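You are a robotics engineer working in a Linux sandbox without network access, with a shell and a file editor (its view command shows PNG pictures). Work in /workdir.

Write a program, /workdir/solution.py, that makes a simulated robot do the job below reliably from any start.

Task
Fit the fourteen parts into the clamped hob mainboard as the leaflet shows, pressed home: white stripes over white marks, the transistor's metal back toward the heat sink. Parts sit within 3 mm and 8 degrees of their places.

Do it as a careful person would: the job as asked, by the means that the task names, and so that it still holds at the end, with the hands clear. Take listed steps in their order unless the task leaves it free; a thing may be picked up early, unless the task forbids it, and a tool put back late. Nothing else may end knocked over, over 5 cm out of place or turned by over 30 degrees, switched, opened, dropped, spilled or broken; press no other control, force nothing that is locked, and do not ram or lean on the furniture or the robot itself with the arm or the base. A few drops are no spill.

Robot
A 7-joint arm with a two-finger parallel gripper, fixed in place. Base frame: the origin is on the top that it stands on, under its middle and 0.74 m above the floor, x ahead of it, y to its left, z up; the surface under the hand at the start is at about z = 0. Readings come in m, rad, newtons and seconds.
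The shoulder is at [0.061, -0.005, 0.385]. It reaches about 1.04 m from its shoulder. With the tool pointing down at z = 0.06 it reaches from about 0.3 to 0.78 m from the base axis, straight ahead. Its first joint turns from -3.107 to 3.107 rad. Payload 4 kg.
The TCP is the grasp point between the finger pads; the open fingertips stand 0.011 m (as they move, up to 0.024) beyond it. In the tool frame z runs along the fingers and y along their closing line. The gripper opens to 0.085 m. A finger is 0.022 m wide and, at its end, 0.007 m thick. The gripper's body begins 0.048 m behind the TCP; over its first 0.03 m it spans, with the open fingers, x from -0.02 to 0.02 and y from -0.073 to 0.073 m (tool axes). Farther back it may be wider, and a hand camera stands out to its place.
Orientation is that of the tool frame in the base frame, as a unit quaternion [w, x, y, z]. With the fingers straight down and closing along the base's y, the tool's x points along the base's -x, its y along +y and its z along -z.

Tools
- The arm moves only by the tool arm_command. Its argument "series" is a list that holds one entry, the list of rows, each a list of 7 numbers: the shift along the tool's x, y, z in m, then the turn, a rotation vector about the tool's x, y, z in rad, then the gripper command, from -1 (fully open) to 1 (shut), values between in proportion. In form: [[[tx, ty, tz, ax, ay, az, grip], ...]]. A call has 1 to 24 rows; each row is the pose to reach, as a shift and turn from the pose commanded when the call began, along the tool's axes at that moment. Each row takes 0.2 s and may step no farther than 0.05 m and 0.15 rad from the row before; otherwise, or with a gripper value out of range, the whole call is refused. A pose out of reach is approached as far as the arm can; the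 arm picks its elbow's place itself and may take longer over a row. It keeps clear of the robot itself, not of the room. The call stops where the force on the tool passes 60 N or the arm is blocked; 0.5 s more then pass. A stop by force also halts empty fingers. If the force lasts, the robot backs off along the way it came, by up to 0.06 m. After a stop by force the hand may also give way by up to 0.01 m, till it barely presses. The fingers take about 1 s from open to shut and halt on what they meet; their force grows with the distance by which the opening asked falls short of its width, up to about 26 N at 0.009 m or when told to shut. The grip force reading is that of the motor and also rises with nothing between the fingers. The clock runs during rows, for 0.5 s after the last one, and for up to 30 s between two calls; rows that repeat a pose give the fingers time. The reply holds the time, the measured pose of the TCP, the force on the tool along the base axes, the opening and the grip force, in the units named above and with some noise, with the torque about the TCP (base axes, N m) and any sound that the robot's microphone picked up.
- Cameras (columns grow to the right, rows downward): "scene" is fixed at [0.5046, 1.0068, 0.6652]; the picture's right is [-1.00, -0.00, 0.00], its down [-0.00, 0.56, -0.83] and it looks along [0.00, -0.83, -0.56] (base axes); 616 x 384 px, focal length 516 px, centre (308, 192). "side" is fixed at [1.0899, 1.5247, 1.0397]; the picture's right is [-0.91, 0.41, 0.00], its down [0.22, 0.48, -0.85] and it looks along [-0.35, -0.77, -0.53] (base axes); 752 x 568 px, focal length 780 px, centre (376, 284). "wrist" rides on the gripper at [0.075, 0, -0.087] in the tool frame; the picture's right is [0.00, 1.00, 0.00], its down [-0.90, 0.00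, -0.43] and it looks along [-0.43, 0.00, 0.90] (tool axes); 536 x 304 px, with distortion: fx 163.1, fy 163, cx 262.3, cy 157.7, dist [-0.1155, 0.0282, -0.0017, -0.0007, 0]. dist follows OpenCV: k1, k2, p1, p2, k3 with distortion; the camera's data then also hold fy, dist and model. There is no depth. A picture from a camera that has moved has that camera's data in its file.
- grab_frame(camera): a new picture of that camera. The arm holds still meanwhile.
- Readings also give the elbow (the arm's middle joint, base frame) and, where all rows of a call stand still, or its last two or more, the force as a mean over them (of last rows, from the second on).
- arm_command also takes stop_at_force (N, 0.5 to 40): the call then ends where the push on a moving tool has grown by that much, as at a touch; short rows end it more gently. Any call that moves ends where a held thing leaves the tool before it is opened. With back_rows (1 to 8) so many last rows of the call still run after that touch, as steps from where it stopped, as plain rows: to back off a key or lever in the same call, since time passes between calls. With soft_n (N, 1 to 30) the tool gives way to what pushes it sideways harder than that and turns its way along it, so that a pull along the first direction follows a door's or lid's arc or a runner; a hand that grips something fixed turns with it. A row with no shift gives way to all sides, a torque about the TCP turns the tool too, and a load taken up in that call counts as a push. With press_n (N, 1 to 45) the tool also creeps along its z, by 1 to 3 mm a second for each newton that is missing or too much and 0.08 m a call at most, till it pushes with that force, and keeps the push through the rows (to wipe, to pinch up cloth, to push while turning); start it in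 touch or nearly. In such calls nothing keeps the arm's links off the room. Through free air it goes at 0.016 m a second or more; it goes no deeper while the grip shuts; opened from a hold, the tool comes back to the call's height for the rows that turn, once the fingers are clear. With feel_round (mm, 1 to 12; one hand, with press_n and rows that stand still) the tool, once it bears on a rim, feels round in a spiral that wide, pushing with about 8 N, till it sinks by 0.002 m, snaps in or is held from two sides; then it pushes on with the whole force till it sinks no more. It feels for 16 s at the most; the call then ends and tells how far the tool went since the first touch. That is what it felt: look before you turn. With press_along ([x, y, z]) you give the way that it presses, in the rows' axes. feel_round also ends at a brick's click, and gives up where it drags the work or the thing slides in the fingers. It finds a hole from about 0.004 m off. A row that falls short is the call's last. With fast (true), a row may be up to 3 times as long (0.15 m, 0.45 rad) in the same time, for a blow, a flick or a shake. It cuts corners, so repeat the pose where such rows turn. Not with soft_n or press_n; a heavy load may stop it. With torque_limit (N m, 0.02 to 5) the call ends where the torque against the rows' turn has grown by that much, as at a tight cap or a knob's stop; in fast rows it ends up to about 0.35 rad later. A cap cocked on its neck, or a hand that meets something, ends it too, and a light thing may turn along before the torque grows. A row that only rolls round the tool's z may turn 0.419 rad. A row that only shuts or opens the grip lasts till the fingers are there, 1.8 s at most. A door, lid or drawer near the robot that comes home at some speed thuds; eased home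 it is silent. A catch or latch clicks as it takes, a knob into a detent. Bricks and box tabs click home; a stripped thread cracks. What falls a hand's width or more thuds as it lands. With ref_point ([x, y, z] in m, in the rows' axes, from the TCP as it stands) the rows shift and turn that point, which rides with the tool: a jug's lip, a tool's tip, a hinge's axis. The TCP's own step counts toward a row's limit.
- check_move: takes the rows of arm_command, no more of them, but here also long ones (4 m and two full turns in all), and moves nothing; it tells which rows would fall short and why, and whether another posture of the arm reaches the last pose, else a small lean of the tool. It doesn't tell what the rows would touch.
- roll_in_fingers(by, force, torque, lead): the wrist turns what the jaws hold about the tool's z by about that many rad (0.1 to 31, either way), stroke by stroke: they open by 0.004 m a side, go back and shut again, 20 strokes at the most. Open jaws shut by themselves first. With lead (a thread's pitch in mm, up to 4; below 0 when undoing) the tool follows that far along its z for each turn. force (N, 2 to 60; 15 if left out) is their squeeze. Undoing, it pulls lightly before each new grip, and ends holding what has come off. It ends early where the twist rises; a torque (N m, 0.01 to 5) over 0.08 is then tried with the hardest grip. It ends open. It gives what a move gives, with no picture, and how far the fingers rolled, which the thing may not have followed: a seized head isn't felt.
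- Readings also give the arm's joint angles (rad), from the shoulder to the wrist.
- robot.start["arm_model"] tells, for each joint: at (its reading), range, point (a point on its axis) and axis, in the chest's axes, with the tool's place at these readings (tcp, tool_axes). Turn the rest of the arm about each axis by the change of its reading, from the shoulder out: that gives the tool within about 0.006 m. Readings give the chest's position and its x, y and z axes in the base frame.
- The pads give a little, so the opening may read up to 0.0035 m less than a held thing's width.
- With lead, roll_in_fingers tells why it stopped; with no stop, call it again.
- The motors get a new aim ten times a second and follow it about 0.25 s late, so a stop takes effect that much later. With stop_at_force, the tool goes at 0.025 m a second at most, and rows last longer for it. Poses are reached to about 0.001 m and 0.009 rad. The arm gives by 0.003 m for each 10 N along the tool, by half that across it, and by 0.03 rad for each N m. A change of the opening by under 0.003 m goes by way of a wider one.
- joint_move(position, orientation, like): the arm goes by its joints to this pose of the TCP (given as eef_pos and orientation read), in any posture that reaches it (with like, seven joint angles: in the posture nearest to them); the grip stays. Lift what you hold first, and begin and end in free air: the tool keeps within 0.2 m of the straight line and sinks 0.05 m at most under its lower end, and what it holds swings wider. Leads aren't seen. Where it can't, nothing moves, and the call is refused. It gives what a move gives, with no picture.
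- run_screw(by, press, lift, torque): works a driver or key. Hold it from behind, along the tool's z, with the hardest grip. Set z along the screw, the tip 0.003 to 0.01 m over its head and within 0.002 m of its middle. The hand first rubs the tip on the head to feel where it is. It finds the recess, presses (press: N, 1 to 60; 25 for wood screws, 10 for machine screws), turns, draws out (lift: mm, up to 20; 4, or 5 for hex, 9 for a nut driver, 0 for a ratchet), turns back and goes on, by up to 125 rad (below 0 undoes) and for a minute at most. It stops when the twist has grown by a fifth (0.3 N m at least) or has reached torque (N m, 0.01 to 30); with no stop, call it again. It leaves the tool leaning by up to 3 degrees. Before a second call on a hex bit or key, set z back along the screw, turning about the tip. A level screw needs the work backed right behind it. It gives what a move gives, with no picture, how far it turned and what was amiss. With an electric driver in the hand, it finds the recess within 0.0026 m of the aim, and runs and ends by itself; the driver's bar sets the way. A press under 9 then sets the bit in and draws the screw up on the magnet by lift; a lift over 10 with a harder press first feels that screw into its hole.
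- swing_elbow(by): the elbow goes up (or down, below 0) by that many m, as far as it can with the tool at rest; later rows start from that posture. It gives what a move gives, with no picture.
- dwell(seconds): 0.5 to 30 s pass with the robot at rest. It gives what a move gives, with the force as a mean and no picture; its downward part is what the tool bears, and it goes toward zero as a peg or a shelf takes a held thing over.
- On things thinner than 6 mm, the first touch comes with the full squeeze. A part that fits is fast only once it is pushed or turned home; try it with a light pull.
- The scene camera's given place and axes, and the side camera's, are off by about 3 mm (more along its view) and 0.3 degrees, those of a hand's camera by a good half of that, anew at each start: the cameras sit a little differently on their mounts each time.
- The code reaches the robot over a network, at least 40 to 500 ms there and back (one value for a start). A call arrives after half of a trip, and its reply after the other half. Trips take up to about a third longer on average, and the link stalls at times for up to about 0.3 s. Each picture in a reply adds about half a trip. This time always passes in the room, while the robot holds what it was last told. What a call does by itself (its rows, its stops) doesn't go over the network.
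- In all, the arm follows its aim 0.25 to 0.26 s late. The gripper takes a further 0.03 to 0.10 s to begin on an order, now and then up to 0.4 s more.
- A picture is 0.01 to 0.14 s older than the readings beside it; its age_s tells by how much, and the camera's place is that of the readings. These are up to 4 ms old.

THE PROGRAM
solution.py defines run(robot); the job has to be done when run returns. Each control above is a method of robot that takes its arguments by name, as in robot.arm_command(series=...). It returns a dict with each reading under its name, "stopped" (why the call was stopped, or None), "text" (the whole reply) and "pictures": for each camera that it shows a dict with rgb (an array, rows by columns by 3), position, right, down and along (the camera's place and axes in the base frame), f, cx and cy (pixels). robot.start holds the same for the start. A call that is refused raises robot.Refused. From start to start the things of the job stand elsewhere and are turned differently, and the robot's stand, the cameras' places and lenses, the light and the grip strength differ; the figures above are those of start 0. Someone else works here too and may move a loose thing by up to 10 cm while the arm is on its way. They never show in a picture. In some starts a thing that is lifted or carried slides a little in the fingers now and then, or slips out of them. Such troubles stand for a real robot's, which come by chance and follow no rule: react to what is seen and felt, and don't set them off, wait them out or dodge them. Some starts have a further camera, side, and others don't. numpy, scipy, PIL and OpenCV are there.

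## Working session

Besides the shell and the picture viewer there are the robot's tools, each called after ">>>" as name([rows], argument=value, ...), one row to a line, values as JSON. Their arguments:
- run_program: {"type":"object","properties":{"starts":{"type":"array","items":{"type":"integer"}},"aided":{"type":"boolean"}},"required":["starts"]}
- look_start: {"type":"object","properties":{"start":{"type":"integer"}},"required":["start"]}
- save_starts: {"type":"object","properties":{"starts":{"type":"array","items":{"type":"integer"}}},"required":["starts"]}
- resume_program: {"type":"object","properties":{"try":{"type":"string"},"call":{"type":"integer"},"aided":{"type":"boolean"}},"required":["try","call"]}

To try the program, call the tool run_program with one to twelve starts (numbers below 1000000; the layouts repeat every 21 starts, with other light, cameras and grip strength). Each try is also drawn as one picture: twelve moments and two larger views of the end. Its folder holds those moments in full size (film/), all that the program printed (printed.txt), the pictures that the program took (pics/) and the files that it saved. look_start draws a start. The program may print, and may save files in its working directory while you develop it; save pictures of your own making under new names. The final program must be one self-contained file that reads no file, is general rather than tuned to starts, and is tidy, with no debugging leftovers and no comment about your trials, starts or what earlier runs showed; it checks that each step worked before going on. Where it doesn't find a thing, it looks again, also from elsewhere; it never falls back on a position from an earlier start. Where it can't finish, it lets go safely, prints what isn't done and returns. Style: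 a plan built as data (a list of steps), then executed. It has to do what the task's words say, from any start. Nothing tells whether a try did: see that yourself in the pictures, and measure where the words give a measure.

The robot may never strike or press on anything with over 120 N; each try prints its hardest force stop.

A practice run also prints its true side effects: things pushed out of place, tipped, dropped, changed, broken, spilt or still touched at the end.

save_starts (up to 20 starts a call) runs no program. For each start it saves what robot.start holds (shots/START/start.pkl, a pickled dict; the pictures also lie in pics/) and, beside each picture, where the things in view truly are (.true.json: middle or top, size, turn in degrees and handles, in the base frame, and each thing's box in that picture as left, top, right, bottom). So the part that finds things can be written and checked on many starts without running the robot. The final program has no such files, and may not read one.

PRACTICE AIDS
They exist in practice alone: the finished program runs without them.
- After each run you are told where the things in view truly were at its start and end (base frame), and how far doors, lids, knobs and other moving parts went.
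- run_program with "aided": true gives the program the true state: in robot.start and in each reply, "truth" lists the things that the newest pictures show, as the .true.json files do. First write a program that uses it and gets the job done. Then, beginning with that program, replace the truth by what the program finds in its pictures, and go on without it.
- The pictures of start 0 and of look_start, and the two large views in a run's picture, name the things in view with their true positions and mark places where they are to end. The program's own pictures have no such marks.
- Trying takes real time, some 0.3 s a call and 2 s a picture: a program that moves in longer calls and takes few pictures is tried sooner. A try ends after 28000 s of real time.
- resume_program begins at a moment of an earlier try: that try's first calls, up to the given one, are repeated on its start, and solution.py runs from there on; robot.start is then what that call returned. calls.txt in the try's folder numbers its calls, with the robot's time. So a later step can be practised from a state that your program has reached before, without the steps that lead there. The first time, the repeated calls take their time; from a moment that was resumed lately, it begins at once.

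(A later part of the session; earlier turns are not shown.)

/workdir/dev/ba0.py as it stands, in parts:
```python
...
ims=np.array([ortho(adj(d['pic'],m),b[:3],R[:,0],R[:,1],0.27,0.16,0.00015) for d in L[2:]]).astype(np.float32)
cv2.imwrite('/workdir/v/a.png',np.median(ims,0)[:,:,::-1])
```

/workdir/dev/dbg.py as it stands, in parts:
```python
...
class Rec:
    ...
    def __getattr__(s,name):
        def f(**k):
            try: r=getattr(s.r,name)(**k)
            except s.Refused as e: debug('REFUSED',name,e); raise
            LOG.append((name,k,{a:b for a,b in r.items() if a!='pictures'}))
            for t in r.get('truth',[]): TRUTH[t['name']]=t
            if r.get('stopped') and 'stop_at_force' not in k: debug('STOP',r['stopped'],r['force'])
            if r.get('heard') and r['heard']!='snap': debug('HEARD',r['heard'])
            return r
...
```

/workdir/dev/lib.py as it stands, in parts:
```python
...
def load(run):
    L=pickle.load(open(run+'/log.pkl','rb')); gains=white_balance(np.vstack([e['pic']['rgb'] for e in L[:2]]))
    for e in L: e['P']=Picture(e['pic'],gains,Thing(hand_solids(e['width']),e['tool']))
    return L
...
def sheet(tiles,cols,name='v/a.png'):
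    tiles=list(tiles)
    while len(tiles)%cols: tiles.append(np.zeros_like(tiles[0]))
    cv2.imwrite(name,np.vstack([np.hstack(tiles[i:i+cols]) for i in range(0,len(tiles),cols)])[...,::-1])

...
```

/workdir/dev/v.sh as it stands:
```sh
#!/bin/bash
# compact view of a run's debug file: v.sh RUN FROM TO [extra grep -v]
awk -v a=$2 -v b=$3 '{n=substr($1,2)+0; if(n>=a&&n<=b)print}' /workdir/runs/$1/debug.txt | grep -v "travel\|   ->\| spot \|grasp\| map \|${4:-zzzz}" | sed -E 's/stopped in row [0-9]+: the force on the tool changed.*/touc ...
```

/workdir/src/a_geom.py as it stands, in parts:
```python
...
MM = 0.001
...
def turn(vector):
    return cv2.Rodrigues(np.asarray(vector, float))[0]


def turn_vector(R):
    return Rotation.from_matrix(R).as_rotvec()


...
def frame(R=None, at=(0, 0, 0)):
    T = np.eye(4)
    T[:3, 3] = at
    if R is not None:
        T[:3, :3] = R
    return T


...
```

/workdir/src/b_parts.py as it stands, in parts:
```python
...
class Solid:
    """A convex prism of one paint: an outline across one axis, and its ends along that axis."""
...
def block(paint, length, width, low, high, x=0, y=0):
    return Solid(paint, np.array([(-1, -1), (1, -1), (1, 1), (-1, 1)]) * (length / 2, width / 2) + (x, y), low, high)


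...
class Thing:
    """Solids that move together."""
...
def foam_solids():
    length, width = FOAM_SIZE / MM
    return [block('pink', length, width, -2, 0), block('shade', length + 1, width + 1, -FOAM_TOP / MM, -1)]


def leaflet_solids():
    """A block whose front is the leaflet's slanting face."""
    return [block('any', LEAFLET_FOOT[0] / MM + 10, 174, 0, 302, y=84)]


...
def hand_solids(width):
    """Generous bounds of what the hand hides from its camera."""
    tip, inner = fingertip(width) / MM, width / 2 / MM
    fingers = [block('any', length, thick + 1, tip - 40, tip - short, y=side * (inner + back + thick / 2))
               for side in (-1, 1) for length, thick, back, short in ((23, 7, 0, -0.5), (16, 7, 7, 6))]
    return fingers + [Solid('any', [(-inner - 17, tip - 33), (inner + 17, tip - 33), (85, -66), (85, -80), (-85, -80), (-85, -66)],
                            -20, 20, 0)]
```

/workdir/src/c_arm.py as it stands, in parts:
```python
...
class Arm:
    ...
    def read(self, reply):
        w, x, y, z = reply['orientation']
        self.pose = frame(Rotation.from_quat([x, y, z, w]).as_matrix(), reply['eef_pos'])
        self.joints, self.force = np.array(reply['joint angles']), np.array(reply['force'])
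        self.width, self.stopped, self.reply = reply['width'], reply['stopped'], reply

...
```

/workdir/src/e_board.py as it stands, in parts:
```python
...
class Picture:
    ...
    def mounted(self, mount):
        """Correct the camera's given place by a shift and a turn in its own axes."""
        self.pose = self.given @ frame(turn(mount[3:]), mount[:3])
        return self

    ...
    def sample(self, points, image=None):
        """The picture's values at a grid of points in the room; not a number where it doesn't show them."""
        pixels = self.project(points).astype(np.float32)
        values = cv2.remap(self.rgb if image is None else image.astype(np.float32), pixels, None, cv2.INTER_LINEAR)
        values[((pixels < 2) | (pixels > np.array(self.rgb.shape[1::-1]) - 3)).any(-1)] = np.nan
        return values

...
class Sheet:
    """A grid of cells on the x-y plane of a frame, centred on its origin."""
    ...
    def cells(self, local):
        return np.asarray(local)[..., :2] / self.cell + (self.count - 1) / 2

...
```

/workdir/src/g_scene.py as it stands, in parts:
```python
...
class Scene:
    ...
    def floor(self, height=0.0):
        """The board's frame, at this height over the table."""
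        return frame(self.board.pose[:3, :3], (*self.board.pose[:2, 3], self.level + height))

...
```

```bash
cd /workdir && dev/v.sh 011_start12 860 2400 "hover\|SURVEY\|errors\|inspect\|^#[0-9]* down" | sed -E 's/ at \[[^]]*\] up \[[^]]*\] yaw.*//' | cut -c1-100 | awk '{printf "%s%s", $0, (/TROUBLE|snap/?"\n":" | ")}' | cut -c1-520 | head -60
```

```text
#861 move black capacitor set_down 1.3 4.0 0.036 0.004 [[1,0,0],[0,-1,0]] | #870 shut 0.035 0.036 [-0.435 -0.517 -0.259 ] [ 0.2 -1.1 2.5] | #891 move black capacitor set_down 1.3 4.0 0.036 0.004 [[1,0,0],[0,-1,0]] | #901 shut 0.036 0.036 [ 0.661 -0.305 0.741 ] [-0.8 0.6 0.3] | #923 move ring choke set_down 7.1 2.9 0.033 0.004 [[1,0,0],[0,1,0]] | #935 shut 0.032 0.033 [-0.145 0.271 0.243 ] [ 0. -0.1 -0.2] | #937 STOP stopped in row 10: the held thing left the tool [0.1,0.9,-0.8] | #938 TROUBLE it slipped out of the 
#981 move ring choke set_down 7.1 2.9 0.033 0.004 [[-1,0,0],[0,1,0]] | #990 shut 0.032 0.033 [-0.264 -0.105 0.643 ] [-0.1 0.5 -0.3] | #1008 move ring choke plug_in 7.1 1.1 0.033 0.004 [[1,0,0],[0,0.6,-0.8]] | #1016 shut 0.032 0.033 [ 0.916 -0.111 -0.600] [ 0.2 -0.7 1.2] | #1026 at [0.1 0.1 8.6] [0.5 0.3 1.1] 0.032 | #1027 at [-1.5 0.2 6.1] [0.4 0. 0.4] 0.032 | #1028 at [-1.6 0.1 5.8] [ 0.7 -1.4 9.7] 0.032 | #1029 at [ 2. -0. 0.4] [-0.2 -0.3 -0.4] 0.032 | #1030 at [ 1.2 0.9 -10.7] [ 0.2 -3.8 13.8] 0.032 | #1031 at [
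#1083 move ring choke plug_in 10.8 4.1 0.016 0.004 [[0,-1,0],[0.5,0,-0.9]] | #1093 shut 0.015 0.016 [0.776 0.576 0.057] [ 0.3 -0.2 0.5] | #1103 at [-0.1 -0.2 9.6] [0.6 0.4 0.6] 0.015 | #1104 at [-0.1 -0.3 9.6] [-0.5 -1.2 0.7] 0.015 | #1105 at [-0.3 -0.1 9.3] [ 0.3 -2.1 9.9] 0.015 | #1106 at [0.3 1.6 3.2] [ 4.4 -12.5 8.3] 0.015 | #1107 at [-0.7 1.9 2.7] [ 2.8 -14.1 15.2] 0.015 snap 
#1123 move transformer plug_in 12.4 4.2 0.019 0.004 [[0,1,0],[0,0,-1]] | #1133 shut 0.018 0.019 [-0.584 -0.679 -0.188 ] [-0.5 0. 0.8] | #1143 at [0.2 0.5 8.8] [ 0.4 -0.5 -0.1] 0.018 | #1144 at [0.3 0.3 7. ] [ 1.1 0.6 -1.1] 0.018 | #1145 at [0.1 0.3 0.4] [ 2.4 -0.8 7.2] 0.018 snap 
#1159 move grey capacitor set_down 8.6 3.8 0.032 0.004 [[-1,0,0],[0,-1,0.3]] | #1169 shut 0.032 0.032 [ 0.158 0.061 -0.118] [-0.1 -0.1 -0.3] | #1188 move grey capacitor plug_in 9.1 2.4 0.032 0.004 [[-1,0,0],[0,-0.6,-0.8]] | #1197 shut 0.031 0.032 [ 0.078 -0.67 -0.049] [ 0.5 -0.2 0.8] | #1207 at [-0.5 -0.2 9.7] [0.4 0. 0. ] 0.031 | #1208 at [0.3 1.1 4.9] [-0.8 0.5 -1. ] 0.031 | #1209 at [ 0.5 1.3 -1.3] [2.1 1.1 8.1] 0.031 snap 
#1222 move control card plug_in 12.3 4.3 0.005 0.004 [[0,1,0],[0,0,-1]] | #1231 shut 0.006 0.005 [ 0.434 -0.069 0.432] [1.2 1.6 0.7] | #1238 at [-0.5 0.7 10.1] [-0.6 -0.2 0.1] 0.006 | #1239 at [-0.5 0.8 5.6] [-0.6 1.3 -0.7] 0.006 | #1240 at [-0.4 0.8 4. ] [1.8 0.5 8. ] 0.006 | #1241 at [ 0. 0.1 -0.5] [-0.3 0.6 0.9] 0.006 snap 
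#1255 move relay plug_in 8.4 2.1 0.019 0.004 [[-1,0,0],[0,-0.6,-0.8]] | #1270 shut 0.018 0.019 [-0.213 -0.128 -0.216] [ 0.5 -0.6 0.8] | #1276 REFUSED joint_move it found no way there; nothing moved | #1279 REFUSED joint_move it found no way there; nothing moved | #1284 TROUBLE the arm finds no way there
#1293 move relay plug_in 7.3 1.2 0.019 0.004 [[1,0,0],[0,-0.7,-0.7]] | #1302 shut 0.018 0.019 [-0.511 0.282 0.201] [-0.2 0.7 0.2] | #1308 REFUSED joint_move it found no way there; nothing moved | #1311 REFUSED joint_move it found no way there; nothing moved | #1316 REFUSED joint_move it found no way there; nothing moved | #1319 REFUSED joint_move it found no way there; nothing moved | #1319 TROUBLE the arm finds no way there
#1320 HEARD thud | #1330 move relay plug_in 4.3 0.8 0.019 0.004 [[1,0,0],[0,-0.7,-0.7]] | #1338 shut 0.018 0.019 [0.114 0.462 0.837] [-0.4 1. 0.5] | #1353 at [0.1 0.1 8.8] [-0.8 -0.4 0.1] 0.018 | #1354 at [0. 0.8 4.9] [ 0.4 0.5 -0.1] 0.018 | #1355 at [0. 2.8 3.3] [ 1.4 1.4 11.1] 0.018 | #1355 at [0. 2.8 3.3] [ 1.4 1.4 11.1] 0.018 | #1356 at [0.2 3.7 1.4] [ 2.4 1.6 16.1] 0.018 | #1357 at [0.1 3.6 1.3] [ 3.3 1.5 21.4] 0.018 | #1370 TROUBLE it did not snap home
#1381 move relay plug_in 1.4 0.4 0.019 0.004 [[1,0,0],[0,-0.7,-0.7]] | #1388 STOP stopped in row 1: the held thing left the tool [0.9,0.3,0.3] | #1388 shut 0.0 0.019 [-0.315 0.020 0.296] [0.9 0.3 0.3] | #1390 TROUBLE the fingers did not shut on it as they should
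#1400 move relay set_down 6.8 3.7 0.019 0.004 [[1,0,0],[0,-1,0]] | #1409 shut 0.019 0.019 [ 0.368 -0.311 -0.488 ] [0.1 0. 0.1] | #1424 move relay plug_in 5.9 2.1 0.019 0.004 [[-1,0,0],[0,-0.6,-0.8]] | #1432 shut 0.018 0.019 [-0.026 -0.003 -1.062] [-0.2 0.7 0.3] | #1443 at [0.5 0.2 9.9] [-0.3 0.1 -0.1] 0.018 | #1444 at [0.2 1.4 4.4] [-1. 0.4 0. ] 0.018 | #1445 at [ 0.2 1.4 -1. ] [2.1 2.5 6.8] 0.018 snap 
#1459 move yellow capacitor set_down 8.2 3.1 0.027 0.004 [[-1,0,0],[0,-1,0]] | #1470 shut 0.026 0.027 [ 0.929 0.679 -0.076] [ 0. -0.5 0.1] | #1487 move yellow capacitor plug_in 8.9 2.5 0.027 0.004 [[-1,0,0],[0,-0.6,-0.8]] | #1497 shut 0.026 0.027 [ 0.470 -0.851 -0.845 ] [-1.1 -0.2 0.5] | #1505 at [-0.6 -0.1 8.8] [ 0.6 0.3 -0.5] 0.026 | #1506 at [-0.1 0.4 4.4] [ 0.2 -1.2 -0.1] 0.026 | #1507 at [-0.2 0.5 3.8] [ 0.4 -0.2 8.6] 0.026 | #1508 at [ 0.2 1.2 -1.5] [-0.3 -1. -0.2] 0.026 snap 
#1526 move fuse clip_in 12.6 4.1 0.006 0.004 [[0,-1,0],[0,0,-1]] | #1533 shut 0.0 0.006 [ 0.334 1.574 -2.198] [-0.1 0. 6.1] | #1535 TROUBLE the fingers did not shut on it as they should
#1542 move fuse clip_in 11.6 3.1 0.006 0.004 [[0,1,0],[0,0,-1]] | #1550 shut 0.000 0.006 [-0.751 -0.227 -2.398] [-0.5 -0.1 3. ] | #1552 TROUBLE the fingers did not shut on it as they should
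#1559 move fuse clip_in 9.4 3.4 0.006 0.004 [[0,-1,0],[0,0,-1]] | #1565 shut 0.0 0.006 [ 1.093 0.891 -2.598] [-0.1 0.1 2.1] | #1567 TROUBLE the fingers did not shut on it as they should
#1574 move fuse clip_in 10.1 4.1 0.006 0.004 [[0,1,0],[0,0,-1]] | #1586 shut 0.000 0.006 [ 0.302 -1.539 -2.598] [ 1. -0.4 4.5] | #1588 TROUBLE the fingers did not shut on it as they should
#1595 move fuse clip_in 7.6 4.1 0.006 0.004 [[0,-1,0],[0,0,-1]] | #1608 shut 0.000 0.006 [-0.588 1.809 -2.498] [0. 0.3 4.8] | #1610 TROUBLE the fingers did not shut on it as they should
#1618 move fuse clip_in 7.6 4.1 0.006 0.004 [[0,1,0],[0,0,-1]] | #1626 shut 0.005 0.006 [-0.325 -0.094 0.301] [ 0.2 -0.1 0.5] | #1628 STOP stopped in row 12: the held thing left the tool [-1.3,0.3,0.8] | #1629 TROUBLE it slipped out of the fingers
#1679 move fuse clip_in 5.1 4.1 0.006 0.004 [[0,-1,0],[0,0,-1]] | #1688 shut 0.0 0.006 [-0.442 0.360 -2.598] [-0.2 0.5 4.3] | #1690 TROUBLE the fingers did not shut on it as they should
#1698 move fuse clip_in 5.1 4.1 0.006 0.004 [[0,1,0],[0,0,-1]] | #1704 shut 0.0 0.006 [ 0.959 1.314 -2.498] [0.3 0.6 5.5] | #1706 TROUBLE the fingers did not shut on it as they should
#1713 move fuse clip_in 2.6 4.1 0.006 0.004 [[0,-1,0],[0,0,-1]] | #1723 shut 0.000 0.006 [-0.817 -1.565 -2.698] [-0.2 -0.4 3.7] | #1725 TROUBLE the fingers did not shut on it as they should
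#1735 move fuse clip_in 2.6 4.1 0.006 0.004 [[0,1,0],[0,0,-1]] | #1744 shut 0.0 0.006 [-0.598 -0.052 -2.398] [-0.6 0.3 6.6] | #1746 TROUBLE the fingers did not shut on it as they should
#1764 move buzzer set_down 5.5 2.0 0.016 0.004 [[0,-1,0],[-0.7,0,-0.7]] | #1774 shut 0.015 0.016 [0.901 0.674 0.562] [ 0.6 -0.2 -0.9] | #1792 move buzzer plug_in 7.7 1.2 0.016 0.004 [[0,1,0],[-0.6,0,-0.8]] | #1802 shut 0.015 0.016 [ 0.547 -0.093 -0.192] [0.6 0.4 0.5] | #1813 at [ 0.2 -0.1 9.8] [-0. 0.3 0. ] 0.015 | #1814 at [ 0.1 -0. 4.3] [-0.3 -0.3 0.4] 0.015 | #1815 at [ 0.9 -0.1 -1. ] [ 0. -0.5 6.9] 0.015 snap 
#1827 move purple can set_down 8.4 4.1 0.012 0.004 [[0.1,1,0],[1,-0.1,0]] | #1837 shut 0.009 0.012 [ 0.332 -1.011 -1.934 ] [-0.1 0.6 3.5] | #1838 STOP stopped in row 3: the held thing left the tool [-0.2,-0.4,-0.3] | #1840 TROUBLE it slipped out of the fingers
#1888 move purple can set_down 8.2 4.1 0.012 0.004 [[-0.1,-1,0],[1,-0.1,0]] | #1898 shut 0.0 0.012 [-1.208 2.146 -5.321] [0.2 1.5 9. ] | #1900 TROUBLE the fingers did not shut on it as they should
#1909 move purple can set_down 8.0 4.1 0.012 0.004 [[0.5,0.9,0],[0.9,-0.5,0]] | #1917 shut 0.009 0.012 [ 0.038 0.605 -2.849] [-1.7 -0.9 4.8] | #1918 STOP stopped in row 3: the held thing left the tool [-0.1,0.1,0.1] | #1920 TROUBLE it slipped out of the fingers
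#1972 move purple can set_down 4.7 3.0 0.027 0.004 [[0,0,-1],[-0.3,-0.9,0]] | #1982 shut 0.021 0.027 [ 0.430 0.065 -1.646] [-0.1 1.2 2.5] | #1999 move purple can plug_in 7.3 1.1 0.012 0.004 [[-1,-0.2,0],[0.2,-0.6,-0.8]] | #2006 shut 0.012 0.012 [-0.295 -0.107 -0.029] [-0.3 0.4 0. ] | #2012 at [0.1 0.1 9. ] [-0. 0.3 0. ] 0.012 | #2013 at [0.7 0.8 5.9] [-0.3 -0.2 0.3] 0.012 | #2014 at [0.3 1. 5.6] [ 2.4 -0.1 9.2] 0.012 | #2015 at [ 4.1 0.4 -1.7] [-1.2 1.6 8.9] 0.012 | #2016 at [ 3.2 0.3 -2.5] [-1.8 1.9 15. ] 0.012 | 
#2034 move blue can set_down 2.3 0.1 0.031 0.004 [[0,0,1],[0.2,1,0]] | #2042 shut 0.000 0.031 [-0.298 -0.611 -2.476] [0.9 0.1 0.4] | #2044 TROUBLE the fingers did not shut on it as they should
#2051 move blue can set_down 2.3 0.1 0.031 0.004 [[0,0,-1],[0.2,1,0]] | #2056 shut 0.000 0.031 [-1.173 -0.193 -2.279] [-0.8 -0.1 0.2] | #2058 TROUBLE the fingers did not shut on it as they should
#2066 move blue can set_down 1.0 3.8 0.015 0.004 [[1,-0.2,0],[0.2,0.9,-0.3]] | #2073 shut 0.014 0.015 [-0.162 0.217 -0.470] [1. 0.1 0.3] | #2090 move blue can set_down 4.8 3.2 0.031 0.004 [[0,0,1],[0.7,0.7,0]] | #2099 shut 0.025 0.031 [ 0.321 0.485 -2.202] [ 1.4 -0.2 4. ] | #2116 move blue can plug_in 7.9 1.4 0.015 0.004 [[0.5,-0.9,0],[0.6,0.3,-0.8]] | #2124 shut 0.014 0.015 [-0.884 -0.069 0.295 ] [ 0.4 -0.2 -0.4] | #2134 at [-0.4 0.1 9.5] [ 0.6 -0.5 1.3] 0.014 | #2135 at [0.7 0.6 5.1] [ 0. -0.6 1.2] 0.014 | #2136 
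#2157 move blue can plug_in 6.9 1.0 0.015 0.004 [[-0.5,0.9,0],[0.6,0.4,-0.7]] | #2167 shut 0.014 0.015 [-0.317 0.353 -0.273] [ 0.2 0.8 -0.4] | #2169 STOP stopped in row 16: the held thing left the tool [0.2,-0.3,0.6] | #2170 TROUBLE it slipped out of the fingers
#2213 move blue can set_down 5.6 2.3 0.015 0.004 [[0,-1,0],[0.8,0,0.6]] | #2222 shut 0.014 0.015 [0.239 0.094 0.061] [ 0.3 -0.1 0.2] | #2239 move blue can plug_in 6.1 2.0 0.015 0.004 [[0.2,-1,0],[0.6,0.1,-0.8]] | #2247 shut 0.014 0.015 [ 0.369 0.212 -0.078] [ 1.6 -0.1 -0.2] | #2249 STOP stopped in row 18: the held thing left the tool [-0.6,0.4,0.3] | #2250 TROUBLE it slipped out of the fingers
#2307 move blue can set_down 4.8 3.2 0.031 0.004 [[0,0,1],[-0.8,-0.6,0]] | #2318 shut 0.031 0.031 [-0.209 0.508 -0.389] [-0.5 0.3 0.2] | #2335 move blue can plug_in 8.1 2.3 0.015 0.004 [[0,1,0],[-0.6,0,-0.8]] | #2342 shut 0.014 0.015 [-0.287 0.316 -0.427 ] [ 0.4 0.1 -0.7] | #2349 at [-0.1 0.1 9.1] [ 0.2 -0.2 -0.3] 0.014 | #2350 at [-1. 0.1 4.6] [-0.1 -0.5 1.1] 0.014 | #2351 at [-0.9 -0.1 4.1] [-0.7 0.5 9.1] 0.014 | #2352 at [ 2.8 -0. -1.6] [-1. -0.6 0.3] 0.014 snap 
```

```bash
cd /workdir && python3 - <<'E'
import pickle,numpy as np
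s=pickle.load(open('shots/4/start.pkl','rb')); print(s['arm_model']['range'])
E
dev/v.sh 011_start4 1000 2830 "hover\|SURVEY\|errors\|inspect\|^#[0-9]* down" | grep -B2 "fingers met" | grep -v "^--\|TROUBLE" | awk 'NR<=8||(NR>20&&NR<=26)' | cut -c1-150;  dev/v.sh 011_start4 1000 2830 | grep "inspect yellow\|inspect fuse" | awk 'NR<=2||NR==12||NR==13'; ls runs/011_start4 runs/011_start4/film; cat runs/011_start4/calls.txt | head -5
```

```text
[[-3.05433, 3.05433], [-2.19911, 2.19911], [-3.05433, 3.05433], [0.03491, 2.53073], [-3.05433, 3.05433], [-2.04204, 2.04204], [-3.05433, 3.05433]]
#1535 move yellow capacitor set_down 5.1 0.0 0.027 0.001 [[1,0,0],[0,-0.9,0.5]] at [195,75,6.5] up [0,1,0] yaw 90
#1543 early [0.419 1.086 7.839] [0.2 0.4 1.8]
#1552 move yellow capacitor set_down 5.0 0.0 0.027 0.001 [[-1,0,0],[0,-0.9,0.5]] at [195,75,6.5] up [0,1,0] yaw 90
#1559 early [ 2.281 -0.730 9.139] [ 0.6 0.2 -0.7]
#1571 move yellow capacitor set_down 2.6 0.0 0.027 0.001 [[1,0,0],[0,-0.9,0.5]] at [195,75,6.5] up [0,1,0] yaw 90
#1576 early [-0.633 0.534 7.339] [ 0.4 -0.4 0.4]
#1586 move yellow capacitor set_down 2.5 0.0 0.027 0.001 [[-1,0,0],[0,-0.9,0.5]] at [195,75,6.5] up [0,1,0] yaw 90
#1591 early [-0.045 -0.591 8.339] [-0.2 0. 0.3]
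#1698 move fuse clip_in 11.6 3.6 0.006 0.004 [[0,1,0],[0,0,-1]] at [-82,-42,33.4] up [0,0,1] yaw 0
#1703 early [ 0.612 -0.440 16.570] [0. 0. 0.8]
#1716 move fuse clip_in 11.3 3.6 0.006 0.004 [[0,-1,0],[0,0,-1]] at [-82,-42,33.4] up [0,0,1] yaw 0
#1722 early [ 0.533 -0.329 16.670] [0.3 0. 1.1]
#1735 move fuse clip_in 9.1 3.6 0.006 0.004 [[0,1,0],[0,0,-1]] at [-82,-42,33.4] up [0,0,1] yaw 0
#1740 early [ 0.427 -0.282 16.470] [-0.4 1.2 1.2]
#1535 inspect yellow capacitor 3 (0.44,0.77,0.049,False,'at [62.8,93.9,6.5] up [0,1,0] yaw 126','ERR [0,-0.1,-0.5] dyaw 0 tilt 89/90')
#1552 inspect yellow capacitor 3 (0.38,0.67,0.036,False,'at [62.5,93.9,6.5] up [0,1,0] yaw 126','ERR [0.2,-0.1,-0.5] dyaw 0 tilt 89/90')
#1716 inspect fuse 3 (0.53,0.75,0.639,False,'at [140.6,76.7,3.1] up [0,0,1] yaw -101','ERR [-0.2,-0.7,0.2] dyaw 0 tilt 0/30')
#1735 inspect fuse 3 (0.56,0.81,0.498,False,'at [140.6,76.8,3.1] up [0,0,1] yaw -101','ERR [-0.2,-0.7,0.2] dyaw 0 tilt 0/30')
runs/011_start4:
calls.txt
debug.txt
film
film.png
log.pkl
pics
printed.txt
solution.py

runs/011_start4/film:
00_0s.png
01_83s.png
02_337s.png
03_716s.png
04_1273s.png
05_1754s.png
06_2673s.png
07_3665s.png
08_4515s.png
09_5274s.png
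10_6485s.png
11_7395s.png
1 3.0 s arm_command
2 5.7 s arm_command
3 5.7 s grab_frame
4 11.0 s arm_command
5 11.8 s arm_command
```

```bash
cd /workdir && cat > dev/servo.py <<'E'
exec(open('/workdir/dev/lib.py').read())
def poses(run):
    L,N=pickle.load(open(f'/workdir/runs/{run}/log.pkl','rb')); out=[]; aim=None
    for n,k,r in L:
        if 'eef_pos' not in r: out.append(None); continue
        w,x,y,z=r['orientation']; P=frame(Rotation.from_quat([x,y,z,w]).as_matrix(),r['eef_pos']); prev=aim
        ok=aim is not None and n=='arm_command' and not r['stopped'] and 'press_n' not in k and 'out of reach' not in r['text']
        if ok: row=k['series'][0][-1]; aim=aim@frame(turn(row[3:6]),row[:3])
        else: aim=P
        out.append((P,aim,prev,ok,k,r))
    return out
if __name__=='__main__':
  for run,a,b in (('011_start0',316,324),('011_start0',383,391),('011_start12',1020,1028),('011_start0',268,290)):
    o=poses(run); print(run)
    for i in range(a,b):
        if o[i-1]:
            P,aim,prev,ok,k,r=o[i-1]; print(i,len(k['series'][0]),'cmd',((aim[:3,3]-prev[:3,3])*1000).round(1),'err',((P[:3,3]-aim[:3,3])*1000).round(1),(turn_vector(P[:3,:3]@aim[:3,:3].T)*1000).round(0),'' if ok else 'reset',np.round(r['joint angles'],3))
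E
python3 dev/servo.py
```

```text
011_start0
316 4 cmd [-0.1  0.1 30.1] err [ 0.6 -0.2 -6.2] [1. 8. 1.]  [ 0.218  1.035  0.489  1.475 -0.602  0.789  0.602]
317 22 cmd [-86.6  32.6  56.2] err [ 1.1 -0.2 -5.3] [3. 3. 5.]  [ 0.553  0.934  0.904  1.822 -0.963  0.895 -0.768]
318 17 cmd [-39.6  11.1 -57.5] err [ 0.4 -0.3 -6. ] [5. 4. 3.]  [ 0.637  1.073  0.951  1.963 -1.239  0.86  -1.316]
319 2 cmd [ 0. -0. -7.] err [ 0.8 -0.1 -5.7] [5. 4. 3.]  [ 0.63   1.084  0.939  1.962 -1.257  0.85  -1.306]
320 2 cmd [-0.4 -0.1 -0.2] err [ 0.1  0.4 -4.9] [6. 5. 4.]  [ 0.632  1.084  0.939  1.965 -1.257  0.85  -1.304]
321 2 cmd [ 0.5 -0.4 -0.6] err [ 0.5  0.6 -5.7] [8. 6. 5.]  [ 0.63   1.087  0.937  1.962 -1.258  0.85  -1.304]
322 2 cmd [-0.2 -0.2  0.5] err [ 0.8 -0.  -6.2] [1. 7. 6.]  [ 0.635  1.089  0.941  1.962 -1.255  0.845 -1.311]
323 9 cmd [ 1.5  1.6 -7.1] err [0. 0. 0.] [0. 0. 0.] reset [ 0.637  1.091  0.937  1.96  -1.257  0.845 -1.314]
011_start0
383 2 cmd [0. 0. 0.] err [-1.7  0.8 -6.1] [-6. -1.  1.]  [-0.257  0.897  0.188  2.049 -0.353  0.489  0.25 ]
384 5 cmd [ 0.2 -0.2 34.7] err [-1.2  0.3 -6.2] [-6. -1.  1.]  [-0.234  0.81   0.223  2.056 -0.323  0.571  0.227]
385 18 cmd [223.1 227.5  -9.4] err [-0.3 -0.1 -7.9] [-6. -1. -4.]  [ 0.237  1.056  0.267  1.358 -0.52   0.993 -0.527]
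386 3 cmd [-0.   0.  -8.6] err [-0.6 -0.1 -7.6] [-8. -0. -4.]  [ 0.236  1.07   0.264  1.358 -0.524  0.981 -0.524]
387 2 cmd [ 0.3  0.2 -0.2] err [-0.8 -0.3 -7.1] [-10.   4.  -7.]  [ 0.236  1.07   0.264  1.358 -0.524  0.981 -0.524]
388 2 cmd [ 0.3  0.3 -0.4] err [-1.3 -0.8 -7.9] [-3. -1. -0.]  [ 0.229  1.068  0.255  1.368 -0.529  0.965 -0.504]
389 2 cmd [0.4 0.4 0.6] err [-0.9  0.1 -7.7] [-4. -4. -1.]  [ 0.237  1.066  0.262  1.365 -0.527  0.967 -0.52 ]
390 9 cmd [ -0.3  -0.  -11.5] err [0. 0. 0.] [0. 0. 0.] reset [ 0.236  1.073  0.26   1.363 -0.529  0.962 -0.52 ]
011_start12
1020 2 cmd [-0.3  0.9 -0. ] err [ 0.6 -1.1 -0. ] [-0. -4.  4.]  [-0.826  0.946 -0.112  2.438 -0.709 -0.833 -0.157]
1021 2 cmd [-0.3  0.1  0. ] err [ 0.5 -1.6 -0.2] [ 5. -6.  7.]  [-0.833  0.939 -0.11   2.436 -0.7   -0.819 -0.145]
1022 2 cmd [-0.   0.4  0.1] err [ 0.8 -1.8 -0.5] [-1. -1.  3.]  [-0.815  0.946 -0.106  2.435 -0.723 -0.829 -0.15 ]
1023 2 cmd [ 0.  -0.  -6.6] err [ 1.  -1.4 -0.8] [-1. -1.  3.]  [-0.817  0.972 -0.108  2.429 -0.71  -0.845 -0.164]
1024 2 cmd [-0.3 -0.   0.2] err [ 0.3 -2.1  0.2] [ 4. -3.  6.]  [-0.836  0.962 -0.11   2.433 -0.686 -0.834 -0.159]
1025 2 cmd [ 0.5  0.5 -0.8] err [ 0.4 -2.2 -0.8] [2. 3. 3.]  [-0.819  0.97  -0.106  2.428 -0.707 -0.838 -0.161]
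1026 2 cmd [-0.   0.1  0.7] err [ 0.3 -2.2 -1. ] [ 2. -0. -1.]  [-0.829  0.967 -0.11   2.431 -0.693 -0.841 -0.168]
1027 9 cmd [ 1.9 -2.3 -3.5] err [0. 0. 0.] [0. 0. 0.] reset [-0.843  0.979 -0.133  2.426 -0.705 -0.857 -0.154]
011_start0
269 22 cmd [56.3 91.2  0.5] err [-1.8  0.4  1.4] [ 9. 11.  1.]  [-0.677  1.358 -0.939  2.283 -1.199 -0.361 -0.126]
270 3 cmd [ 0.1 -0.  -2.2] err [-1.1  1.4  3.5] [14.  9.  2.]  [-0.677  1.361 -0.941  2.281 -1.194 -0.36  -0.126]
271 1 cmd [0. 0. 0.] err [-0.7  1.6  3.5] [15.  8.  2.]  [-0.677  1.363 -0.941  2.281 -1.194 -0.36  -0.126]
273 22 cmd [ 20.1 -52.5  34.1] err [ 0.8 -0.3 -5. ] [ 9. 12. -3.]  [-0.023  1.126 -0.204  1.511 -0.126  1.208  0.037]
274 16 cmd [  4.2 -15.1 -30.2] err [-0.   0.1 -4.8] [ 5. 13. -5.]  [ 0.412  1.292 -0.105  1.276  0.274  1.464  0.058]
275 1 cmd [0. 0. 0.] err [ 0.1  0.1 -4.7] [ 5. 12. -5.]  [ 0.412  1.292 -0.105  1.276  0.274  1.464  0.058]
276 2 cmd [-0.6  1.2  5.6] err [ 0.9  0.1 -5. ] [ 4. 17. -3.]  [ 0.412  1.276 -0.11   1.286  0.276  1.463  0.065]
277 2 cmd [-0.8  0.3  1.3] err [ 1.2  1.  -4.6] [ 3. 12. -1.]  [ 0.415  1.267 -0.11   1.297  0.276  1.454  0.058]
278 2 cmd [-0.3 -0.7 -0. ] err [ 1.4  0.3 -4.6] [3. 7. 0.]  [ 0.415  1.267 -0.108  1.299  0.276  1.454  0.059]
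280 6 cmd [  0.3  -0.1 -22.2] err [-0.6 -0.5 -4.3] [ 2. 10.  0.]  [ 0.417  1.311 -0.105  1.281  0.279  1.428  0.056]
281 2 cmd [ 1.1  1.1 -1.8] err [ 0.2 -0.2 -4.7] [11. 13.  1.]  [ 0.41   1.319 -0.108  1.267  0.278  1.435  0.068]
282 2 cmd [-0.4  0.  -0.1] err [ 0.1  0.  -4.9] [ 6. 12. -1.]  [ 0.419  1.321 -0.103  1.265  0.276  1.436  0.054]
283 2 cmd [0. 0. 0.] err [ 0.1  0.  -4.9] [ 6. 12. -1.]  [ 0.419  1.321 -0.103  1.265  0.276  1.436  0.054]
284 4 cmd [-0.3  0.1 24.2] err [ 0.4 -0.8 -4.4] [ 7.  9. -1.]  [ 0.415  1.269 -0.106  1.297  0.274  1.457  0.058]
285 22 cmd [109.5 -45.3  45.5] err [ 0.2 -0.9 -5.6] [ 6. 12. -3.]  [ 0.201  0.737  0.038  2.175 -0.499 -0.072 -0.332]
286 11 cmd [ 38.6 -25.5 -21.9] err [ 0.7 -1.  -7.4] [ 6. 10.  1.]  [ 0.962  1.107  0.695  2.084 -0.937 -0.098 -0.483]
287 2 cmd [-0.6  0.1  0.5] err [ 0.3 -0.8 -6.9] [ 7. 10. -1.]  [ 0.974  1.112  0.712  2.082 -0.946 -0.079 -0.485]
288 3 cmd [  0.1  -0.1 -11.4] err [ 0.2 -1.  -6.5] [8. 9. 2.]  [ 0.955  1.131  0.679  2.073 -0.946 -0.106 -0.496]
289 2 cmd [ 0.2  0.1 -0.4] err [ 0.2 -0.7 -6.5] [ 8.  9. -1.]  [ 0.955  1.131  0.679  2.073 -0.948 -0.106 -0.496]
```

```bash
cd /workdir && cat > dev/pics.py <<'E'
import sys,glob,cv2,numpy as np
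# pics.py RUN n1,n2,.. [crop x0 y0 x1 y1] [scale] [cols]
run=sys.argv[1]; have={int(f.split('/')[-1].split('_')[0]):f for f in glob.glob(f'/workdir/runs/{run}/pics/*_wrist.png')}
a=list(map(float,sys.argv[3:])); x0,y0,x1,y1=map(int,a[:4]) if a else (0,0,536,304); sc=a[4] if len(a)>4 else 1; cols=int(a[5]) if len(a)>5 else 2
T=[]
for n in map(int,sys.argv[2].split(',')):
    k=min(have,key=lambda m:abs(m-n)); im=cv2.imread(have[k])[y0:y1,x0:x1]; im=(255*(im/220.).clip(0,1)**0.75).astype(np.uint8)
    im=cv2.resize(im,None,fx=sc,fy=sc,interpolation=cv2.INTER_CUBIC); cv2.putText(im,str(k),(3,14),0,0.5,(0,255,255),1); T.append(im)
while len(T)%cols: T.append(0*T[0])
cv2.imwrite('/workdir/v/a.png',np.vstack([np.hstack(T[i:i+cols]) for i in range(0,len(T),cols)]))
E
python3 dev/pics.py 011_start4 1535,1542,1698,1702 118 0 418 220 2 2
```

```text
(no output)
```

View /workdir/v/a.png

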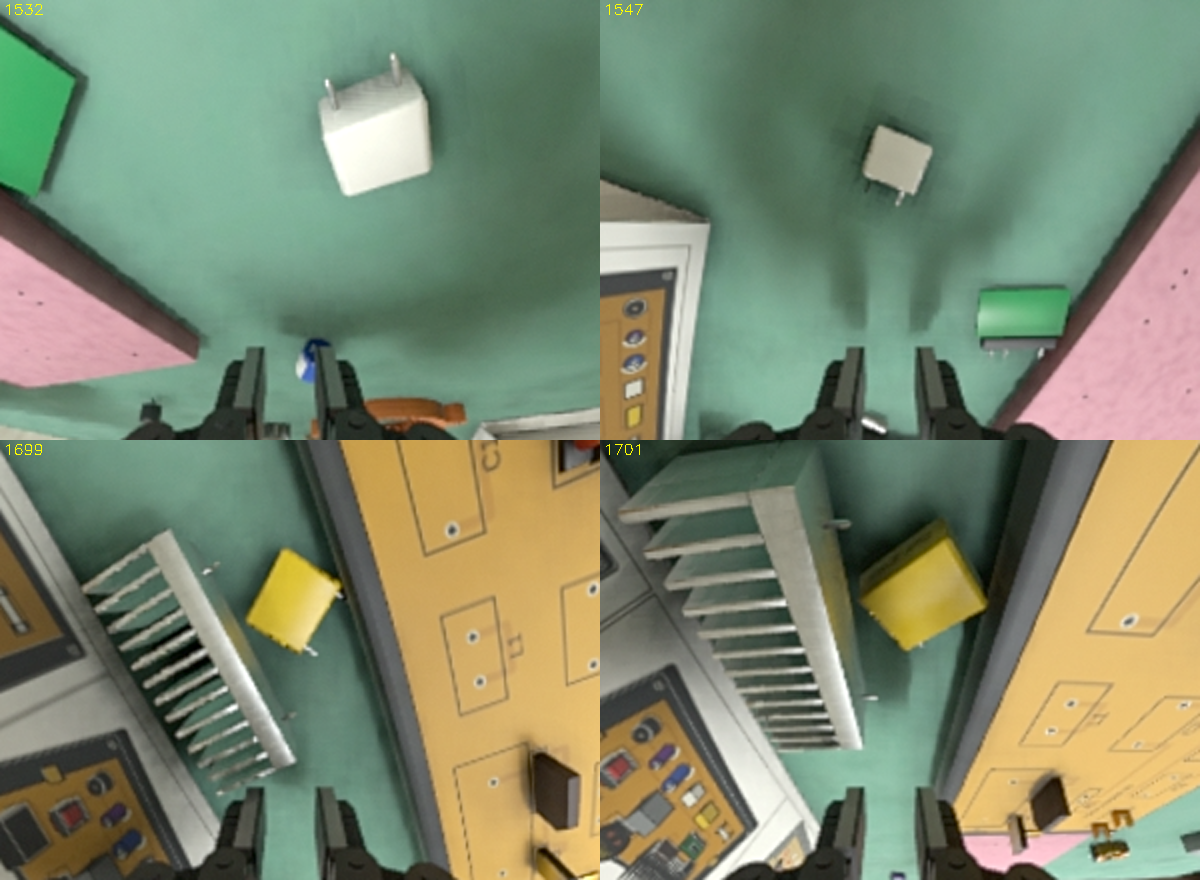

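```bash
cd /workdir && n=$(awk '{k=substr($1,2)+0; if(k<1700&&/REFUSED/)c++}END{print c}' runs/011_start4/debug.txt); echo $n; python3 dev/pics.py 011_start4 $((1691+n)),$((1695+n)),$((1698+n)),$((1702+n)) 118 0 418 220 1.6 2; sed -i "s/except s.Refused as e: debug('REFUSED',name,e); raise/except s.Refused as e: LOG.append((name,k,{})); debug('REFUSED',name,e); raise/" dev/dbg.py
```

```text
(no output)
```

View /workdir/v/a.png

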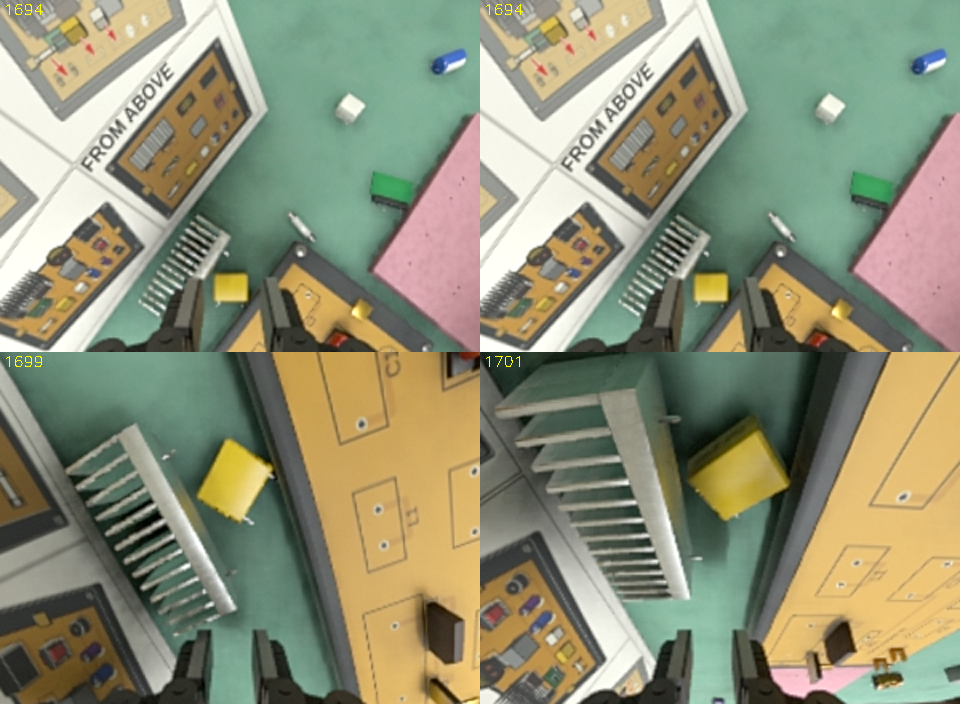

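```bash
cd /workdir && python3 - <<'E'
import pickle,glob
L,N=pickle.load(open('runs/011_start4/log.pkl','rb'))
g=[i+1 for i,(n,k,r) in enumerate(L) if n=='grab_frame']; f=sorted(int(x.split('/')[-1].split('_')[0]) for x in glob.glob('runs/011_start4/pics/*_wrist.png'))
print(len(g),len(f),g[:8],f[:8],g[-3:],f[-3:])
f=[x for x in f if x>0]
print([(a,b) for a,b in zip(g,f) if 1688<a<1704])
E
grep -c REFUSED runs/011_start4/debug.txt
```

```text
471 472 [3, 6, 8, 11, 13, 15, 18, 21] [0, 4, 8, 11, 15, 18, 21, 24] [2768, 2774, 2782] [2857, 2863, 2871]
[(1691, 1763), (1695, 1767), (1698, 1771), (1702, 1775)]
8
```

```bash
cd /workdir && python3 - <<'E'
s=open('dev/pics.py').read()
s=s.replace("a=list(map(float","import pickle\nL,N=pickle.load(open(f'/workdir/runs/{run}/log.pkl','rb')); have=dict(zip([i+1 for i,(n,k,r) in enumerate(L) if n=='grab_frame'],[have[k] for k in sorted(have) if k>0]))\na=list(map(float")
open('dev/pics.py','w').write(s)
E
python3 dev/pics.py 011_start4 1691,1695,1698,1702 118 0 418 220 1.6 2
```

```text
(no output)
```

View /workdir/v/a.png

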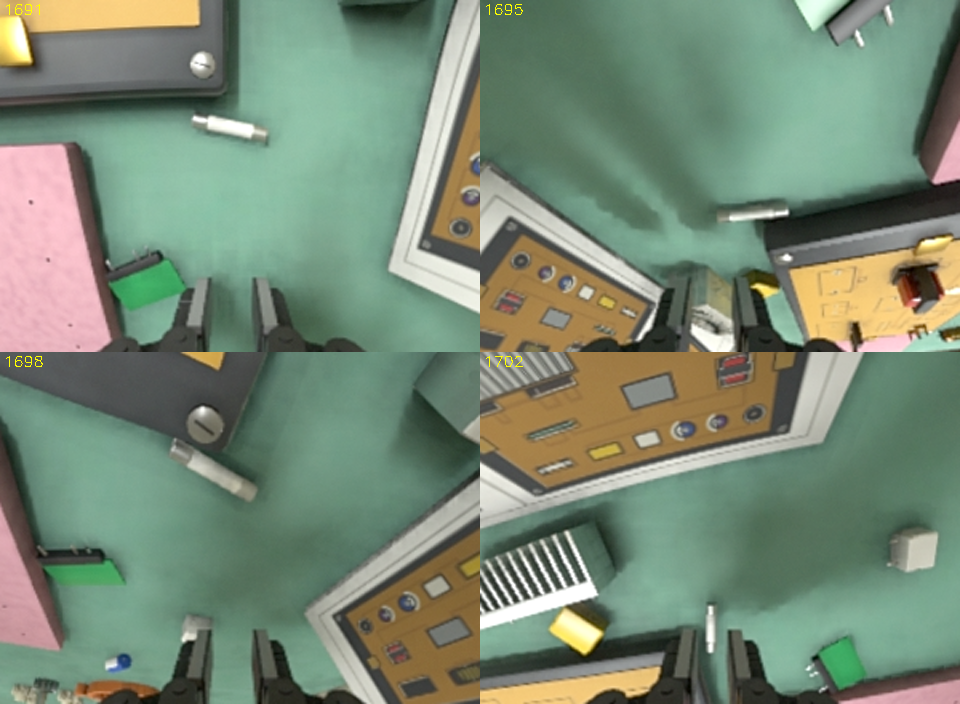

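```bash
cd /workdir && cat >> dev/lib.py <<'E'

import json
class Run:
    """A program run's pictures and notes."""
    def __init__(s,name):
        s.L,s.N=pickle.load(open(f'/workdir/runs/{name}/log.pkl','rb'))
        fs=sorted(glob.glob(f'/workdir/runs/{name}/pics/*_wrist.png'),key=lambda f:int(f.split('/')[-1].split('_')[0]))[1:]
        s.files=dict(zip([i+1 for i,(n,k,r) in enumerate(s.L) if n=='grab_frame'],fs)); s.start=int(name.split('start')[1])
    def state(s,call):
        r=[r for n,k,r in s.L[:call] if 'eef_pos' in r][-1]; w,x,y,z=r['orientation']
        return frame(Rotation.from_quat([x,y,z,w]).as_matrix(),r['eef_pos']),r['width']
    def note(s,call): return ([n for n in s.N if n['call']<=call] or s.N[:1])[-1]
    def picture(s,call):
        call=min(s.files,key=lambda c:abs(c-call)); n=s.note(call); f=s.files[call]; d=json.load(open(f[:-3]+'json')); d['rgb']=cv2.imread(f)[...,::-1]
        T,w=s.state(call); return Picture(d,n['gains'],Thing(hand_solids(w),T)).mounted(n['mount'])
    def scene(s,call):
        n=s.note(call); S=Scene(); S.board.pose=n['board']; S.level=n['level']; S.table=Thing([Solid('table',n['table'][0]/MM,-30,0)],n['table'][1])
        S.foams=[Thing(foam_solids(),p) for p in n['foams']]; S.clutter=n['clutter']
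        S.tall[1:]=[Thing([block('any',3000,100,0,900,y=n['wall'][1]/MM)],n['tall'][1]),Thing(leaflet_solids(),n['tall'][2])]
        for p in S.parts: p.pose,p.fitted=n['poses'][p.name]
        return S
E
cat > dev/o2.py <<'E'
exec(open('/workdir/dev/lib.py').read())
R=Run('011_start4'); S=R.scene(50); T=[]
for c in [c for c in R.files if 12<c<26][:4]:
    P=R.picture(c); s=Sheet(S.floor(0.018),(0.3,0.2),0.5*MM); im=np.clip(255*(np.nan_to_num(P.sample(s.points))/200)**0.7,0,255).astype(np.uint8)
    a,b=s.cells((-0.124,-0.072)),s.cells((0.124,0.072)); cv2.rectangle(im,tuple(np.int32(a)),tuple(np.int32(b)),(255,0,255),1); T.append(im[::-1])
sheet(T,2)
E
python3 dev/o2.py
```

```text
(no output)
```

View /workdir/v/a.png

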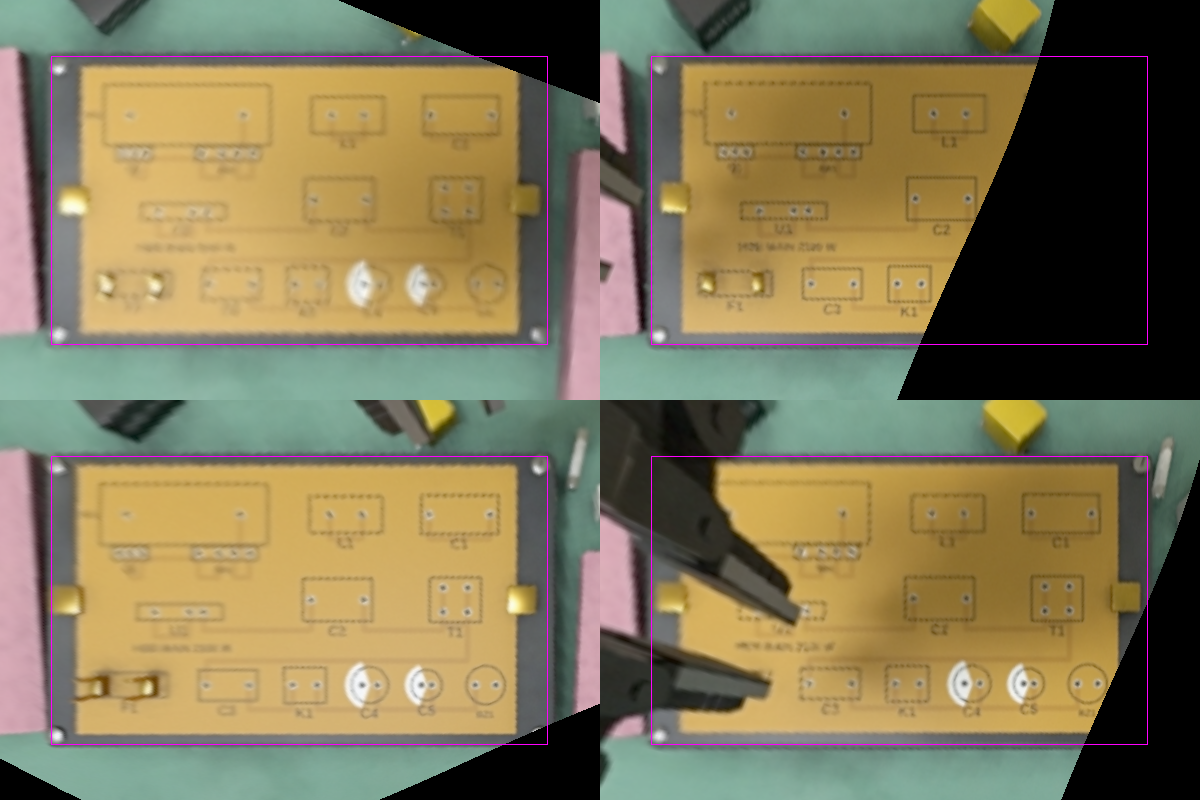

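```bash
cd /workdir && python3 - <<'E'
import json,glob,collections
z=collections.defaultdict(collections.Counter)
for f in glob.glob('shots/*/pics/*.true.json')+glob.glob('shots/*/*.true.json'):
    d=json.load(open(f)); d=d if isinstance(d,list) else d.get('things',d)
    for t in d:
        if isinstance(t,dict) and 'centre' in t: z[t['name']][t['centre'][2]]+=1
for k in ('black film capacitor','white relay','yellow film capacitor','power transistor','leaflet','heat sink'): print(k,z[k].most_common(4))
E
grep snap runs/011_start4/debug.txt | grep " at " | cut -c1-70 | head -8; ls -d runs/00[89]* | sed 's/.*start//' | awk '{printf "%d(%d) ",$1,$1%21}'
```

```text
black film capacitor [(0.009, 114), (0.014, 6)]
white relay [(0.008, 114), (0.02, 6)]
yellow film capacitor [(0.007, 114), (0.014, 6)]
power transistor [(0.022, 120)]
leaflet [(0.133, 84)]
heat sink [(0.019, 102), (0.014, 12), (0.023, 6)]
#292    at [-0.6 -0.1  0. ] [ 1.2 -1.1 10.1] 0.0798 snap 
#393    at [-0.5  0.4  0.2] [-0.6 -1.3  8. ] 0.016 snap 
#430    at [-0.4 -0.5  0.9] [-0.4 -2.2  5.3] 0.0303 snap 
#951    at [0.6 0.5 0.2] [1.3 2.1 5.2] 0.0207 snap 
#1267    at [-0.5  0.2 -0.4] [ 2.1 -1.4  9.8] 0.0401 snap 
#1999    at [-0.3 -0.6 -0.3] [ 0.7 -0.1  1.1] 0.0161 snap 
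#2355    at [-3.3  1.  -2.1] [ 0.6 -0.1  0.2] 0.0121 snap 
1(1) 10(10) 11(11) 2(2) 3(3) 7(7) 13(13) 15(15) 16(16) 19(19) 20(20) 21(0) 26(5) 29(8) 35(14) 38(17) 6(6) 9(9) 
```

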